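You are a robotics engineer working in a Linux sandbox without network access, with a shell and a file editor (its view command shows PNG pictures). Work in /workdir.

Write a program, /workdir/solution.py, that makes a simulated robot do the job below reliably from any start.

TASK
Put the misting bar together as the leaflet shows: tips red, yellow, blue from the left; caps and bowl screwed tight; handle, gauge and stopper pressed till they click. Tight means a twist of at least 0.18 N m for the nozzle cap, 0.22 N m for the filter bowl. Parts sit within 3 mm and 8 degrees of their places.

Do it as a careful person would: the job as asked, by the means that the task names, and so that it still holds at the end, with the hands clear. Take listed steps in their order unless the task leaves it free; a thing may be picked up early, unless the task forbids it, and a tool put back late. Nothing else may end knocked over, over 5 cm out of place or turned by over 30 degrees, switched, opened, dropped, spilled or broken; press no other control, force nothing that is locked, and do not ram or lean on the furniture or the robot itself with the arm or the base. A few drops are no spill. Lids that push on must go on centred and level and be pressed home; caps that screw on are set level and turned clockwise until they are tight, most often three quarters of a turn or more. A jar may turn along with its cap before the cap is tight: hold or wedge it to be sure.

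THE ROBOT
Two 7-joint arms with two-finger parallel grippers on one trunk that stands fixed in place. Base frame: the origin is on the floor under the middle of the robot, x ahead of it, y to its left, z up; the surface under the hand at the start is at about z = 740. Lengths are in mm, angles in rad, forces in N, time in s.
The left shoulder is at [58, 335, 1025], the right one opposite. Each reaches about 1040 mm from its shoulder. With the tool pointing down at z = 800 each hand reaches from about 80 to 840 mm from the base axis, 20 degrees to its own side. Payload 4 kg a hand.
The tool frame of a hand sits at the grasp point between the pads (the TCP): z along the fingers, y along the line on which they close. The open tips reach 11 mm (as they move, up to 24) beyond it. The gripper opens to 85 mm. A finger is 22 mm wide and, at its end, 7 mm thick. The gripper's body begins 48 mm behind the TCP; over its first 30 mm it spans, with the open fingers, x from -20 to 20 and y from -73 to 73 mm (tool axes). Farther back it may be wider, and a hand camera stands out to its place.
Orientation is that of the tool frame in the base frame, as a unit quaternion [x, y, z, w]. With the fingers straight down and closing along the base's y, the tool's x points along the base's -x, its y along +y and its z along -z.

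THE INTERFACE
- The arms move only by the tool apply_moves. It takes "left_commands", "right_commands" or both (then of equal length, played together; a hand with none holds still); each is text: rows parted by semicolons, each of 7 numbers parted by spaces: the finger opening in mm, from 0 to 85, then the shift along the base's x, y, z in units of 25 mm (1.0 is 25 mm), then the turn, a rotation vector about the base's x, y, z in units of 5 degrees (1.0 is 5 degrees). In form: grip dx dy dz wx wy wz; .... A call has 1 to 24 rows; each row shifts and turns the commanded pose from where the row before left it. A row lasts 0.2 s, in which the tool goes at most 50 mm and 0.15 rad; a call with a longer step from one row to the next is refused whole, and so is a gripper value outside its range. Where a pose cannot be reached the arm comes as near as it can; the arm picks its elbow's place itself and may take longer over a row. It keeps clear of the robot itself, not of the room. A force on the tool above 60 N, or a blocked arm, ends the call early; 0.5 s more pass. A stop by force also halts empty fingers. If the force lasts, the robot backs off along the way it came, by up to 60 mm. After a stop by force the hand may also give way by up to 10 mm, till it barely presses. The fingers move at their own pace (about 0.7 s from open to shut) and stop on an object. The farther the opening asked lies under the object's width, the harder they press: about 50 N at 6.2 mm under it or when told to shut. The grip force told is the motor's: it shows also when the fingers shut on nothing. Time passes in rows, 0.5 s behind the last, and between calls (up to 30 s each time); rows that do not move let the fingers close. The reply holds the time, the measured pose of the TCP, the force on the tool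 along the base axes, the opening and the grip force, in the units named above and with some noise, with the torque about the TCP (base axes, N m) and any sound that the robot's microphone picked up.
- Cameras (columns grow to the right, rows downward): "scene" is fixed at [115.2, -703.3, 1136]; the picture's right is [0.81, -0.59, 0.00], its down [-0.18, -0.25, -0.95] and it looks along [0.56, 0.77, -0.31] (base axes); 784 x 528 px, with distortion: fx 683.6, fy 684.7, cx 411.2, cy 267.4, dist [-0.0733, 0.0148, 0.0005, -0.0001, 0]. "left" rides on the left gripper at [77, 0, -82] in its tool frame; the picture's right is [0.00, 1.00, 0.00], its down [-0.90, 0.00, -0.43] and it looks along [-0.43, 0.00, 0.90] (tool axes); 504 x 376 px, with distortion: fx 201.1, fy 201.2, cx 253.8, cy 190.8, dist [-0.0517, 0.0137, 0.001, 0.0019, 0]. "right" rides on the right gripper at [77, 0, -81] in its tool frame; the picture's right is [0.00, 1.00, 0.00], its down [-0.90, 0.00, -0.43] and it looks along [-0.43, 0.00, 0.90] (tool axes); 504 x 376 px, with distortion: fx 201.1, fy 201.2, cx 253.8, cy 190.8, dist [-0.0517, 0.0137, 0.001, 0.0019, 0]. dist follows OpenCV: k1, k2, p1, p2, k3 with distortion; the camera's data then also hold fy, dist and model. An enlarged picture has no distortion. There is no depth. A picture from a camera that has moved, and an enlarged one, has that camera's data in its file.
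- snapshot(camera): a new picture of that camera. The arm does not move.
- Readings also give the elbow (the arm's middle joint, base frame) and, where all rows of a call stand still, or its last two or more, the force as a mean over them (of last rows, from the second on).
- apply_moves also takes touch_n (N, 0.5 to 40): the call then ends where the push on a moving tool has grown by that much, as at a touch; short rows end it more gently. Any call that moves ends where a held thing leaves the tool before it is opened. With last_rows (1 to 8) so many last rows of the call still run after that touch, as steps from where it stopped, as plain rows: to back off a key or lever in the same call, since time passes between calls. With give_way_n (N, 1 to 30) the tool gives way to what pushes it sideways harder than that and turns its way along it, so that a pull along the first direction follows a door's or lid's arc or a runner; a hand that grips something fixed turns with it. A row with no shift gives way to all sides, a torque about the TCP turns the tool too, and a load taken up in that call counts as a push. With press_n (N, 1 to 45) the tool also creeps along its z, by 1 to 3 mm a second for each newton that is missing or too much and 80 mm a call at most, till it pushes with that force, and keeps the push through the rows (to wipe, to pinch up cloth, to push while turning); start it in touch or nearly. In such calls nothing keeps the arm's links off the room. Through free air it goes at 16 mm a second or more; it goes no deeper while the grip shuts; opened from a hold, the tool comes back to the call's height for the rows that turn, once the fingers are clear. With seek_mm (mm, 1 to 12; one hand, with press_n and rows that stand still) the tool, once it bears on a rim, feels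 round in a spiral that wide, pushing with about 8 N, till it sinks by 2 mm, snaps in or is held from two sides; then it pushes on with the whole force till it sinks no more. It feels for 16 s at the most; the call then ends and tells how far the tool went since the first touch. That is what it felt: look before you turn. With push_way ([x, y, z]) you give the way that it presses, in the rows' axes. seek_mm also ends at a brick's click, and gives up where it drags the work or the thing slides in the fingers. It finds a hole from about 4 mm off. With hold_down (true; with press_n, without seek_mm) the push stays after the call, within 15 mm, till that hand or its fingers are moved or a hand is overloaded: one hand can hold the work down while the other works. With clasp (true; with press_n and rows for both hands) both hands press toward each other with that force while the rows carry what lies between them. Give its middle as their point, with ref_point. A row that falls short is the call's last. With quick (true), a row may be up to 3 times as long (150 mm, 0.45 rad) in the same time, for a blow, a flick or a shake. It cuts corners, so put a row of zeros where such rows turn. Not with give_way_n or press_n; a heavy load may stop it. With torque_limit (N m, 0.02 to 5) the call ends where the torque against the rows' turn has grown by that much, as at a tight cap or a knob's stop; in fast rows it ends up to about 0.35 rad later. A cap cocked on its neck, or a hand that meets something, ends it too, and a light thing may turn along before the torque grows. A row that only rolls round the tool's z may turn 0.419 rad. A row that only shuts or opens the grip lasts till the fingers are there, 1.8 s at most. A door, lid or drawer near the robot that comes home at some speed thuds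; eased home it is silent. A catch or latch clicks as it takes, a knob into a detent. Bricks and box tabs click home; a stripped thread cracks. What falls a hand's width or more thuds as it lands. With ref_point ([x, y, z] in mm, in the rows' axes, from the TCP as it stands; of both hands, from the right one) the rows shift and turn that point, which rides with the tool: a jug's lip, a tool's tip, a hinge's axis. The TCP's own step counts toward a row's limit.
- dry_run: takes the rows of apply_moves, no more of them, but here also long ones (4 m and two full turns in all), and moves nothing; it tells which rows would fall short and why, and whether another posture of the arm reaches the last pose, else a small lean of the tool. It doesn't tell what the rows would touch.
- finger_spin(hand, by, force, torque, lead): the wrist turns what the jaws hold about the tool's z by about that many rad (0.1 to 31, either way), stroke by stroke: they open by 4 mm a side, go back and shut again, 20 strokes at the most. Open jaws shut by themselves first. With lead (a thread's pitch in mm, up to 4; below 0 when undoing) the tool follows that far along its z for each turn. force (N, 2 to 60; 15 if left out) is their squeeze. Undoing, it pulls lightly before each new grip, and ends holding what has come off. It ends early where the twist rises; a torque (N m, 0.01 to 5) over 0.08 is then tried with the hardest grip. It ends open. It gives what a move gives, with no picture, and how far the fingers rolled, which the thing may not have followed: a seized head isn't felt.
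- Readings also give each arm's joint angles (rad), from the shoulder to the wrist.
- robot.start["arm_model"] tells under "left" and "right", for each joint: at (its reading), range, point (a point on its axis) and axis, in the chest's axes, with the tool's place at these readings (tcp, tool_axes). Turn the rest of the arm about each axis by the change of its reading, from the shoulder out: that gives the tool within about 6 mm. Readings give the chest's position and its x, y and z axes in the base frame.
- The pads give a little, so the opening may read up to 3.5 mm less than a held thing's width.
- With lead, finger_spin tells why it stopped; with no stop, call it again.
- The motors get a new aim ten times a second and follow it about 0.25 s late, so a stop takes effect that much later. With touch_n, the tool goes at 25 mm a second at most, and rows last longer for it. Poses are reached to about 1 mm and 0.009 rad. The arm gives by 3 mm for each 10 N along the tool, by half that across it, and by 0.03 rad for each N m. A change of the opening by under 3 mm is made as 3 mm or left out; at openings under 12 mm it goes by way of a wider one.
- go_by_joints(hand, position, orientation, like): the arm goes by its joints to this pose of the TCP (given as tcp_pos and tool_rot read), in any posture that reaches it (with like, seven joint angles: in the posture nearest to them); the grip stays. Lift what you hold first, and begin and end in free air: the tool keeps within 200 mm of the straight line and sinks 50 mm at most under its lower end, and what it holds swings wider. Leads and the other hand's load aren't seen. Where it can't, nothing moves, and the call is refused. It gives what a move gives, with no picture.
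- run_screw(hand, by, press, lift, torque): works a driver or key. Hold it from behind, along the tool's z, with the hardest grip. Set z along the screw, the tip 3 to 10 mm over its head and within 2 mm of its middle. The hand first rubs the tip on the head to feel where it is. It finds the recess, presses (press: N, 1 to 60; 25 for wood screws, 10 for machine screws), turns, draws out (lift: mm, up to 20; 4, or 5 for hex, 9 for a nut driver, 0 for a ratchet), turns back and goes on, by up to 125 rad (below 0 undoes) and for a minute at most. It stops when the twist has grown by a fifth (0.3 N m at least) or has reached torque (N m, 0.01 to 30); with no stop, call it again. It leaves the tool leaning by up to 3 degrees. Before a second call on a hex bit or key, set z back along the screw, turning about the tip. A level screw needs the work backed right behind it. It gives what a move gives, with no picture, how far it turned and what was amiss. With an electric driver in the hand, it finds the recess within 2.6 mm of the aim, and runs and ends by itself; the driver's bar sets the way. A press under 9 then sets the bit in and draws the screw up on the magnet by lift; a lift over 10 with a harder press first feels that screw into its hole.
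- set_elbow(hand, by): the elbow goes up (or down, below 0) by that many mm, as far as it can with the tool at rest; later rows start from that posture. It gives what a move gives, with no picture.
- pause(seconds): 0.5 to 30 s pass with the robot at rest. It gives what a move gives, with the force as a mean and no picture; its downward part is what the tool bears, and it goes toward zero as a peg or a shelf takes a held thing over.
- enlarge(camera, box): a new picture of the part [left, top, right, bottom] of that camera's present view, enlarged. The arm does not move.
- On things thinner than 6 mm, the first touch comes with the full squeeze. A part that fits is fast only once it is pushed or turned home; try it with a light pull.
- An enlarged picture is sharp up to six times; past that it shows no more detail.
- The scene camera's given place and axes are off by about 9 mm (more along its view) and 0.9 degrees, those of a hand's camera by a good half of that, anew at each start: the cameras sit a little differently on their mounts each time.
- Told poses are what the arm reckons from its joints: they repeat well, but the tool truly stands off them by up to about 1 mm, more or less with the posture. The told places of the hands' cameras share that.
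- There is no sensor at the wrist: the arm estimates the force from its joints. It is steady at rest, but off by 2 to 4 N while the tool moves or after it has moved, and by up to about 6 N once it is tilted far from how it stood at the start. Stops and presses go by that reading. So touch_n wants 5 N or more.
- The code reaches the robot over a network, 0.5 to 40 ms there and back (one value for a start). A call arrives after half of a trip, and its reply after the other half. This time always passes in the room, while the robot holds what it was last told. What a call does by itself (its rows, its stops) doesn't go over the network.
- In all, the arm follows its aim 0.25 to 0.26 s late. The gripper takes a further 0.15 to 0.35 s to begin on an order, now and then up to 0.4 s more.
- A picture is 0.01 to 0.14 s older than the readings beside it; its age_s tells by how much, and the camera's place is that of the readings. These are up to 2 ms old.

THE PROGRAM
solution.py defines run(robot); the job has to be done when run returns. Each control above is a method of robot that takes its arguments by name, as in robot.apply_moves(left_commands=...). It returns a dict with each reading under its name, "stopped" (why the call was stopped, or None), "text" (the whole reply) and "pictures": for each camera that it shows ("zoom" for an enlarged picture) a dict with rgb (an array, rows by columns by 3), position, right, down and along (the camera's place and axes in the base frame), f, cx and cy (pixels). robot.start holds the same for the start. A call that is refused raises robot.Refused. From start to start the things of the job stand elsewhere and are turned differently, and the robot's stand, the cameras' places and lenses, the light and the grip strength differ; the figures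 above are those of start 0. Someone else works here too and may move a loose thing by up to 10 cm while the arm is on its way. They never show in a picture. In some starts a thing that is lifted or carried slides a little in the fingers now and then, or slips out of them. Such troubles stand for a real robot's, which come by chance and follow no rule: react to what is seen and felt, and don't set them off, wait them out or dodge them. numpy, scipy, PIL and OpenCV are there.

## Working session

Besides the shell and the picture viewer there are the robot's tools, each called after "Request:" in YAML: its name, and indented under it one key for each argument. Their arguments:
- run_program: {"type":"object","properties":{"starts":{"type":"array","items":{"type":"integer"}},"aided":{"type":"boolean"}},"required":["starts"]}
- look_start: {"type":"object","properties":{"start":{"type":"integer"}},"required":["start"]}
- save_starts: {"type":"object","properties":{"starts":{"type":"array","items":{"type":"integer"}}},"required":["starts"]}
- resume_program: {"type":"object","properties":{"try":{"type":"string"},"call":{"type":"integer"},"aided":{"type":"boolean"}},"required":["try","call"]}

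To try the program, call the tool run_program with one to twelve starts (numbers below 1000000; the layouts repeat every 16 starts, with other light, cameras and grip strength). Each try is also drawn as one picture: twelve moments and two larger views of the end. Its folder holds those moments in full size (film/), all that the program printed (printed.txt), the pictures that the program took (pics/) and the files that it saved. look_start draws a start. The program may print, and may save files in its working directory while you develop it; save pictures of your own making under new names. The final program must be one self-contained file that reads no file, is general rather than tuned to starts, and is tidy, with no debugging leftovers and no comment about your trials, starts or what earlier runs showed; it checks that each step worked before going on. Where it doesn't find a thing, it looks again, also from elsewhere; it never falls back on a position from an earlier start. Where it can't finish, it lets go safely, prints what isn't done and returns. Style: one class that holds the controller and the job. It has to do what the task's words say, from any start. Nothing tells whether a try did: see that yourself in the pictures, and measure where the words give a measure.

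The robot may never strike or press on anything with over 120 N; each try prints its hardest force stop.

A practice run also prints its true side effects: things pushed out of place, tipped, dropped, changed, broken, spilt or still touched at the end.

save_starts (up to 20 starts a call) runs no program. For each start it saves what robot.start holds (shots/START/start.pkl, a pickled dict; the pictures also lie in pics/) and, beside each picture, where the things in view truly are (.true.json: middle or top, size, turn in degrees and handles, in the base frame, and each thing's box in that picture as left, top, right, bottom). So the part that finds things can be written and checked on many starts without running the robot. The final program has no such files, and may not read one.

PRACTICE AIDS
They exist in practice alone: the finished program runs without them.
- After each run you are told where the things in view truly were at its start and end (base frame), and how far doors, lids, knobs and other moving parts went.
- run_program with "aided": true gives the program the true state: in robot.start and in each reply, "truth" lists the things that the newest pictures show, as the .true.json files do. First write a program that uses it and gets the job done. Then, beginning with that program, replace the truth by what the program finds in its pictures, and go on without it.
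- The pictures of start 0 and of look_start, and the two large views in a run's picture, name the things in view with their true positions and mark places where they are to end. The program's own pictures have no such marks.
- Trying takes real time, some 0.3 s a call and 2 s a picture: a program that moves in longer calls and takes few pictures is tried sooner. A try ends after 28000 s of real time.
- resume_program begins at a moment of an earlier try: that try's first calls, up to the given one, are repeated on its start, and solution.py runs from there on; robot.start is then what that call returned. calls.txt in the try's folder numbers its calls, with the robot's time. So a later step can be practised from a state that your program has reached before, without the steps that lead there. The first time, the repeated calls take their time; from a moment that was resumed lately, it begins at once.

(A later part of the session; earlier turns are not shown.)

```bash
cd /workdir; ls; ls dev runs; cat dev/lib0.py; cat dev/vis0.py
```

```text
dev
mont.py
pics
pp.sh
pq.py
runs
shots
solution.py
start0
t1.py
t10.py
t11.py
t12.py
t2.py
t3.py
t4.py
t5.py
t6.py
t7.py
t8.py
t9.py
v
dev:
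e1.py
e2.py
e3.py
e4.py
e5.py
e6.py
lib0.py
vis0.py

runs:
002_start0
003_start0
005_start0
006_start0
007_start0
007_start16
007_start32
007_start48
008_start113
008_start114
008_start115
008_start116
008_start128
008_start144
008_start16
008_start32
008_start48
008_start64
008_start80
008_start96
009_start117
009_start118
009_start119
009_start120
009_start121
009_start122
009_start16
009_start32
009_start48
009_start64
009_start80
009_start96
import time, pickle, os, sys
import numpy as np
import cv2
from PIL import Image
from scipy.spatial.transform import Rotation as Rot
DOWN=np.diag([-1.,1.,-1.])
def rz(d): return Rot.from_euler('z',d,degrees=True).as_matrix()
def ry(d): return Rot.from_euler('y',d,degrees=True).as_matrix()
def rx(d): return Rot.from_euler('x',d,degrees=True).as_matrix()
class Dev:
    def __init__(s,robot):
        s.r=robot; s.st=dict(robot.start); s.grip={'left':s.st.get('left_opening',85),'right':s.st.get('right_opening',85)}; s.n=0; s.log=[]
        s.grip={k:min(85,v) for k,v in s.grip.items()}
    def call(s,name,**kw):
        t=time.time()
        r=getattr(s.r,name)(**kw)
        s.st.update({k:v for k,v in r.items() if k not in('pictures',)})
        s.last=r
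        s.dt=time.time()-t
        return r
    def pos(s,h): return np.array(s.st[h+'_tcp_pos'])
    def rot(s,h): return Rot.from_quat(s.st[h+'_tool_rot']).as_matrix()
    def rows(s,h,p,R,g,step=45,ang=0.14):
        d=np.array(p,float)-s.pos(h); w=Rot.from_matrix(R@s.rot(h).T).as_rotvec()
        n=int(max(1,np.ceil(np.linalg.norm(d)/step),np.ceil(np.linalg.norm(w)/ang)))
        row='%.2f %.4f %.4f %.4f %.4f %.4f %.4f'%(g,*(d/n/25),*(np.degrees(w)/n/5))
        return [row]*n
    def move(s,h,p,R=None,g=None,step=45,ang=.14,**kw):
        if R is None: R=s.rot(h)
        if g is not None: s.grip[h]=g
        rows=s.rows(h,p,R,s.grip[h],step,ang)
        while rows:
            r=s.call('apply_moves',**{h+'_commands':';'.join(rows[:24])},**kw); rows=rows[24:]
            if r['stopped']: break
        e=s.pos(h)-p; ew=np.degrees(Rot.from_matrix(s.rot(h)@R.T).as_rotvec())
        print('move',h,np.round(p,1),'err',np.round(e,1),np.round(ew,2),'F',s.st[h+'_contact_force'],'stopped',r['stopped'],'t',s.st['time'],'real %.1f'%s.dt,list(r['pictures']))
        return r
    def zoom(s,cam,box,tag=''):
        r=s.call('enlarge',camera=cam,box=[int(b) for b in box]); p=r['pictures']['zoom']; s.keep(p,cam,tag); return p
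    def snap(s,cam,tag=''):
        r=s.call('snapshot',camera=cam); p=r['pictures'][cam]; s.keep(p,cam,tag); return p
    def keep(s,p,cam,tag):
        q=dict(p); q['cam']=cam; q['tag']=tag; q['truth']=s.last.get('truth')
        if cam!='scene': q['tcp']=s.pos(cam); q['R']=s.rot(cam); q['joints']=s.st[cam+'_joint angles']
        pickle.dump(q,open('p%03d.pkl'%s.n,'wb')); Image.fromarray(p['rgb']).save('p%03d.png'%s.n); print('pic',s.n,cam,tag,p['rgb'].shape,'f',p['f'],'real %.1f'%s.dt); s.n+=1
def project(p,X):
    d=np.atleast_2d(X)-p['position']
    x=d@p['right'];y=d@p['down'];z=d@p['along']
    u=x/z;v=y/z
    if 'dist' in p:
        k1,k2,p1,p2,k3=p['dist'];r2=u*u+v*v;k=1+k1*r2+k2*r2*r2+k3*r2**3
        u,v=u*k+2*p1*u*v+p2*(r2+2*u*u),v*k+p1*(r2+2*v*v)+2*p2*u*v
    return np.stack([p['cx']+p['f']*u,p['cy']+p.get('fy',p['f'])*v],-1)
CAM_T=np.array([77.5,0.5,-81.5]); CAM_R=np.array([[0,1,0],[-.9025,0,-.4306],[-.4306,0,.9025]]).T
def nomcam(d,h):
    R=d.rot(h); C=R@CAM_R
    return dict(position=d.pos(h)+R@CAM_T,right=C[:,0],down=C[:,1],along=C[:,2],f=201.1,cx=253.8,cy=190.8,dist=[-0.0517,0.0137,0.001,0.0019,0])
def zoomat(d,h,X,size,tag=''):
    c=nomcam(d,h); uv=project(c,np.array(X,float))[0]; z=(np.array(X)-c['position'])@c['along']
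    hh=max(63,size*201/z); w=hh*504/376
    l=np.clip(uv[0]-w/2,0,504-w); t=np.clip(uv[1]-hh/2,0,376-hh)
    return d.zoom(h,[l,t,l+w,t+hh],tag)
def lookat(d,h,X,R,dist,off=0,**kw):
    v=CAM_R@np.array([0,np.sin(np.radians(off)),np.cos(np.radians(off))])
    return d.move(h,np.array(X)-R@(CAM_T+v*dist),R,**kw)
def tipz(o): return 11+np.sqrt(57.5**2-(o/2-5.5)**2)-44
def show(d,h,tag=''):
    s=d.st; print('   ',tag,'t',s['time'],'pos',s[h+'_tcp_pos'],'F',s[h+'_contact_force'],'T',s[h+'_ft_torque'],'open',s[h+'_opening'],s[h+'_grip_force'],'| stop:',d.last['stopped'],'|',[l for l in d.last['text'].split('\n') if not l.startswith(('left_','right_','chest','time'))],'real %.1f'%d.dt)
def cmd(d,h,rows,tag='',**kw):
    d.grip[h]=rows[-1][0]
    r=d.call('apply_moves',**{h+'_commands':';'.join('%.2f %.4f %.4f %.4f %.4f %.4f %.4f'%(q[0],*(np.array(q[1:4])/25),*(np.array((list(q[4:])+[0,0,0])[:3])/5)) for q in rows)},**kw); show(d,h,tag); return r
def truth(d,name,near):
    c=[t for t in d.last.get('truth',[]) if name in t['name']]
    c.sort(key=lambda t:np.linalg.norm(np.array(t['centre'])-near))
    print('    truth',{k:v for k,v in c[0].items() if k not in('box','size')} if c else None)
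import numpy as np, cv2, pickle
from types import SimpleNamespace as NS
from scipy.spatial.transform import Rotation as Rot
from scipy.optimize import least_squares
def unit(v): v=np.asarray(v,float); return v/np.maximum(np.linalg.norm(v,axis=-1,keepdims=True),1e-12)
def turn(w): return Rot.from_rotvec(w).as_matrix()
def mkview(p,mount=np.zeros(6)):
    A=np.stack([p['right'],p['down'],p['along']],1); u,_,vt=np.linalg.svd(A); A=u@vt
    return NS(rgb=p['rgb'],eye=p['position']+A@mount[:3],axes=A@turn(mount[3:]),f=np.array([p['f'],p.get('fy',p['f'])]),c=np.array([p['cx'],p['cy']]),dist=np.array(p.get('dist',np.zeros(5)),float),
              img=cv2.GaussianBlur(20*np.sqrt(p['rgb'].astype(np.float32)+10),(0,0),0.9),raw=p)
def project(v,X):
    q=(np.asarray(X,float)-v.eye)@v.axes; n=q[...,:2]/np.maximum(q[...,2:],1e-3)
    if v.dist.any():
        k1,k2,p1,p2,_=v.dist; x,y=n[...,0],n[...,1]; r2=x*x+y*y; k=1+k1*r2+k2*r2*r2
        n=np.stack([x*k+2*p1*x*y+p2*(r2+2*x*x),y*k+p1*(r2+2*y*y)+2*p2*x*y],-1)
    return v.c+v.f*n
def ray(v,uv):
    K=np.array([[v.f[0],0,v.c[0]],[0,v.f[1],v.c[1]],[0,0,1]])
    n=cv2.undistortPoints(np.asarray(uv,float).reshape(-1,1,2),K,v.dist)[:,0]
    return unit(np.c_[n,np.ones(len(n))]@v.axes.T).reshape(np.shape(uv)[:-1]+(3,))
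def atz(v,uv,z):
    d=ray(v,uv); return v.eye+d*((z-v.eye[2])/d[...,2])[...,None]
def load(run,i): return pickle.load(open(f'/workdir/runs/{run}/p{i:03d}.pkl','rb'))

def lathe(profile,hide=None):
    """A turned body from its (radius, height) outline, which runs from the foot outward, up and back in."""
    P=np.array([q[:2] for q in profile],float); cell=0.1; show=[len(q)<3 for q in profile]
    lo=P[:,1].min()-1; solid=np.zeros((int((P[:,1].max()+1-lo)/cell)+1,int((P[:,0].max()+1)/cell)+1),np.uint8)
    cv2.fillPoly(solid,[np.round((P-[0,lo])/cell).astype(np.int32)],1)
    d=np.roll(P,-1,0)-P; n=unit(np.c_[d[:,1],-d[:,0]])
    return NS(kind='lathe',show=show,P=P,n=n,solid=solid.astype(bool),lo=lo,cell=cell,span=np.hypot(2*P[:,0].max(),np.ptp(P[:,1])))
def inside(s,X):
    i=((X[...,2]-s.lo)/s.cell+.5).astype(int); j=(np.hypot(X[...,0],X[...,1])/s.cell+.5).astype(int)
    ok=(i>=0)&(i<s.solid.shape[0])&(j<s.solid.shape[1])
    return ok&s.solid[np.where(ok,i,0),np.where(ok,j,0)]
def outline(s,eye,gap=1.0,key=None):
    """returns points, tangents, ids(vertex index, frac, theta)"""
    rho=np.hypot(eye[0],eye[1]); phi=np.arctan2(eye[1],eye[0]); out=[]
    P,n=s.P,s.n
    for k in range(len(P)):
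        r,z=P[k]; r1,z1=P[(k+1)%len(P)]
        if r>0.3 and s.show[k]:
            th=np.linspace(0,2*np.pi,max(12,int(2*np.pi*r/gap)),endpoint=False)
            m=unit(n[k]+n[k-1]); c,sn=np.cos(th),np.sin(th); o=np.ones_like(th)
            out.append(np.c_[r*c,r*sn,z*o,-sn,c,0*o,m[0]*c,m[0]*sn,m[1]*o,k*o,0*o,th])
        if n[k,0]>0.05 and rho>1e-6:
            cs=(r*n[k,0]-n[k,1]*(eye[2]-z))/(rho*n[k,0]); L=np.hypot(r1-r,z1-z)
            if abs(cs)<1 and L>gap*.7:
                t=(np.arange(max(1,int(L/gap)))+.5)/max(1,int(L/gap)); o=np.ones_like(t)
                for th in (phi+np.arccos(cs),phi-np.arccos(cs)):
                    c,sn=np.cos(th),np.sin(th); rr=r+t*(r1-r)
                    out.append(np.c_[rr*c,rr*sn,z+t*(z1-z),(r1-r)/L*c*o,(r1-r)/L*sn*o,(z1-z)/L*o,n[k,0]*c*o,n[k,0]*sn*o,n[k,1]*o,k*o,t,th*o])
    E=np.concatenate(out); X=E[:,:3]; S=X+0.25*E[:,6:9]
    steps=s.span*np.linspace(0.1,1,36)**2
    hid=inside(s,S[:,None]+unit(eye-S)[:,None]*steps[:,None]).any(1)
    E=E[~hid]
    return E[:,:3],E[:,3:6],E[:,9:]
def edges(v,uv,nrm,reach,floor=2.0):
    """nearest strong edge along each normal: offset, strength"""
    t=np.arange(-reach-2,reach+2.1,1.0,dtype=np.float32); tan=nrm[:,::-1]*[1,-1]
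    prof=0
    for a in (-1.5,0,1.5):
        g=(uv+a*tan)[:,None]+nrm[:,None]*t[None,:,None]
        prof=prof+cv2.remap(v.img,g[...,0].astype(np.float32),g[...,1].astype(np.float32),cv2.INTER_LINEAR,borderMode=cv2.BORDER_REPLICATE)/3
    G=np.linalg.norm(prof[:,2:]-prof[:,:-2],axis=2)/2
    peak=(G[:,1:-1]>=G[:,:-2])&(G[:,1:-1]>G[:,2:])&(G[:,1:-1]>floor)
    tt=t[2:-2]
    sc=np.where(peak,np.sqrt(np.minimum(G[:,1:-1],40))*np.exp(-(tt/(0.8*reach))**2),0)
    j=sc.argmax(1); i=np.arange(len(j)); a,b,c=G[i,j],G[i,j+1],G[i,j+2]
    off=tt[j]+0.5*(a-c)/np.minimum(a-2*b+c,-1e-6)
    ok=sc[i,j]>0
    return np.where(ok,off,0),np.where(ok,b,0)
def match(v,s,R,t,reach,gap=1.0):
    X,T,ids=outline(s,R.T@(v.eye-t),gap); W=X@R.T+t
    uv=project(v,W); tv=project(v,W+0.1*T@R.T)-uv; nrm=unit(tv[:,::-1]*[1,-1])
    h,w=v.img.shape[:2]; ok=(uv>3).all(1)&(uv[:,0]<w-4)&(uv[:,1]<h-4)
    X,uv,nrm,ids=X[ok],uv[ok],nrm[ok],ids[ok]
    if len(X)==0: return X,uv,nrm,np.zeros(0),ids
    off,st=edges(v,uv,nrm,reach)
    return X,uv+nrm*off[:,None],nrm,st,ids
def draw(v,items,scale=1,col=(0,255,0)):
    im=cv2.resize(v.rgb,None,fx=scale,fy=scale,interpolation=cv2.INTER_CUBIC)
    for s,R,t in items:
        X,T,_=outline(s,R.T@(v.eye-t),0.8)
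        for u in (project(v,X@R.T+t)+.5)*scale-.5:
            if 0<=u[0]<im.shape[1]-1 and 0<=u[1]<im.shape[0]-1: cv2.circle(im,(int(u[0]*16),int(u[1]*16)),12,col,-1,cv2.LINE_AA,4)
    return im
def axisframe(a):
    a=unit(a); x=unit(np.cross([0,1,0] if abs(a[1])<.9 else [1,0,0],a)); return np.stack([x,np.cross(a,x),a],1)
def devfit(build,x0,sig,reaches=(10,6,4,3,2.5,2.5)):
    """build(x)-> list of (raw picture, mount, profile, R, t)"""
    x=np.array(x0,float); x0=x.copy(); sig=np.array(sig,float); cache={}
    for reach in reaches:
        M=[]
        for p,m,prof,R,t in build(x):
            v=mkview(p,m); X,uv,nrm,st,ids=match(v,lathe(prof),R,t,reach); k=st>0
            M.append((uv[k],nrm[k],ids[k],np.sqrt(np.minimum(st[k],15)/15),len(k)))
        def res(x):
            out=[]
            for (p,m,prof,R,t),(uv,nrm,ids,w,_) in zip(build(x),M):
                v=mkview({**p,'rgb':p['rgb'][:2,:2]},m); P=np.array([q[:2] for q in prof],float); k=ids[:,0].astype(int)
                q=P[k]+ids[:,1:2]*(P[(k+1)%len(P)]-P[k]); X=np.c_[q[:,0]*np.cos(ids[:,2]),q[:,0]*np.sin(ids[:,2]),q[:,1]]
                out.append(w*((project(v,X@R.T+t)-uv)*nrm).sum(1))
            return np.concatenate(out)
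        for it in range(3):
            r=res(x); J=np.stack([(res(x+np.eye(len(x))[i]*1e-3*min(sig[i],1))-r)/(1e-3*min(sig[i],1)) for i in range(len(x))],1)
            w=1/(1+(r/(reach*.3))**2)/9
            H=J.T@(J*w[:,None])+np.diag(1/sig**2)
            x=x-np.linalg.solve(H,J.T@(w*r)+(x-x0)/sig**2)
    print('rms',np.sqrt(np.mean(r**2)).round(2),'med',np.median(abs(r)).round(2),'found',[round(len(m[0])/max(m[4],1),2) for m in M])
    return x,np.sqrt(np.diag(np.linalg.inv(H)))

def shift(v,s,R,t,reach=60):
    X,T,ids=outline(s,R.T@(v.eye-t),1.0); W=X@R.T+t
    uv=project(v,W); tv=project(v,W+0.1*T@R.T)-uv; nrm=unit(tv[:,::-1]*[1,-1])
    b=cv2.GaussianBlur(v.img,(0,0),1.2); gx,gy=cv2.Sobel(b,-1,1,0)/8,cv2.Sobel(b,-1,0,1)/8
    pad=reach+1; sc=0; h,w=gx.shape[:2]
    G=[np.pad(np.sqrt(np.minimum(np.linalg.norm(gx*np.cos(a)+gy*np.sin(a),axis=2),10)),pad) for a in np.arange(8)*np.pi/8]
    k=np.round(np.arctan2(nrm[:,1],nrm[:,0])/(np.pi/8)).astype(int)%8
    for (x,y),kk in zip(np.round(uv).astype(int),k):
        if 0<=x<w and 0<=y<h: sc=sc+G[kk][y+1:y+2*pad,x+1:x+2*pad]
    y,x=np.unravel_index(np.argmax(sc),sc.shape)
    return project(v,t)+[x-reach,y-reach]
def tri(vs,uvs):
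    A=np.zeros((3,3));b=np.zeros(3)
    for v,u in zip(vs,uvs):
        d=ray(v,u); M=np.eye(3)-np.outer(d,d); A+=M; b+=M@v.eye
    return np.linalg.solve(A,b)
def fit1(v,s,R,t,reaches=(8,5,3,2.5),sig=(10,10,10)):
    t0=np.array(t,float);t=t0.copy()
    for reach in reaches:
        X,uv,nrm,st,_=match(v,s,R,t,reach,.7); k=st>0; X,uv,nrm,w0=X[k],uv[k],nrm[k],np.minimum(st[k],12)/12
        for it in range(3):
            f=lambda t:((project(v,X@R.T+t)-uv)*nrm).sum(1)
            r=f(t);J=np.stack([(f(t+e*.01)-r)/.01 for e in np.eye(3)],1); w=w0/(1+(r/(reach*.3))**2)
            t=t-np.linalg.solve(J.T@(J*w[:,None])+np.diag(1/np.array(sig)**2.),J.T@(w*r)+(t-t0)/np.array(sig)**2)
    return t,np.median(abs(r))
```

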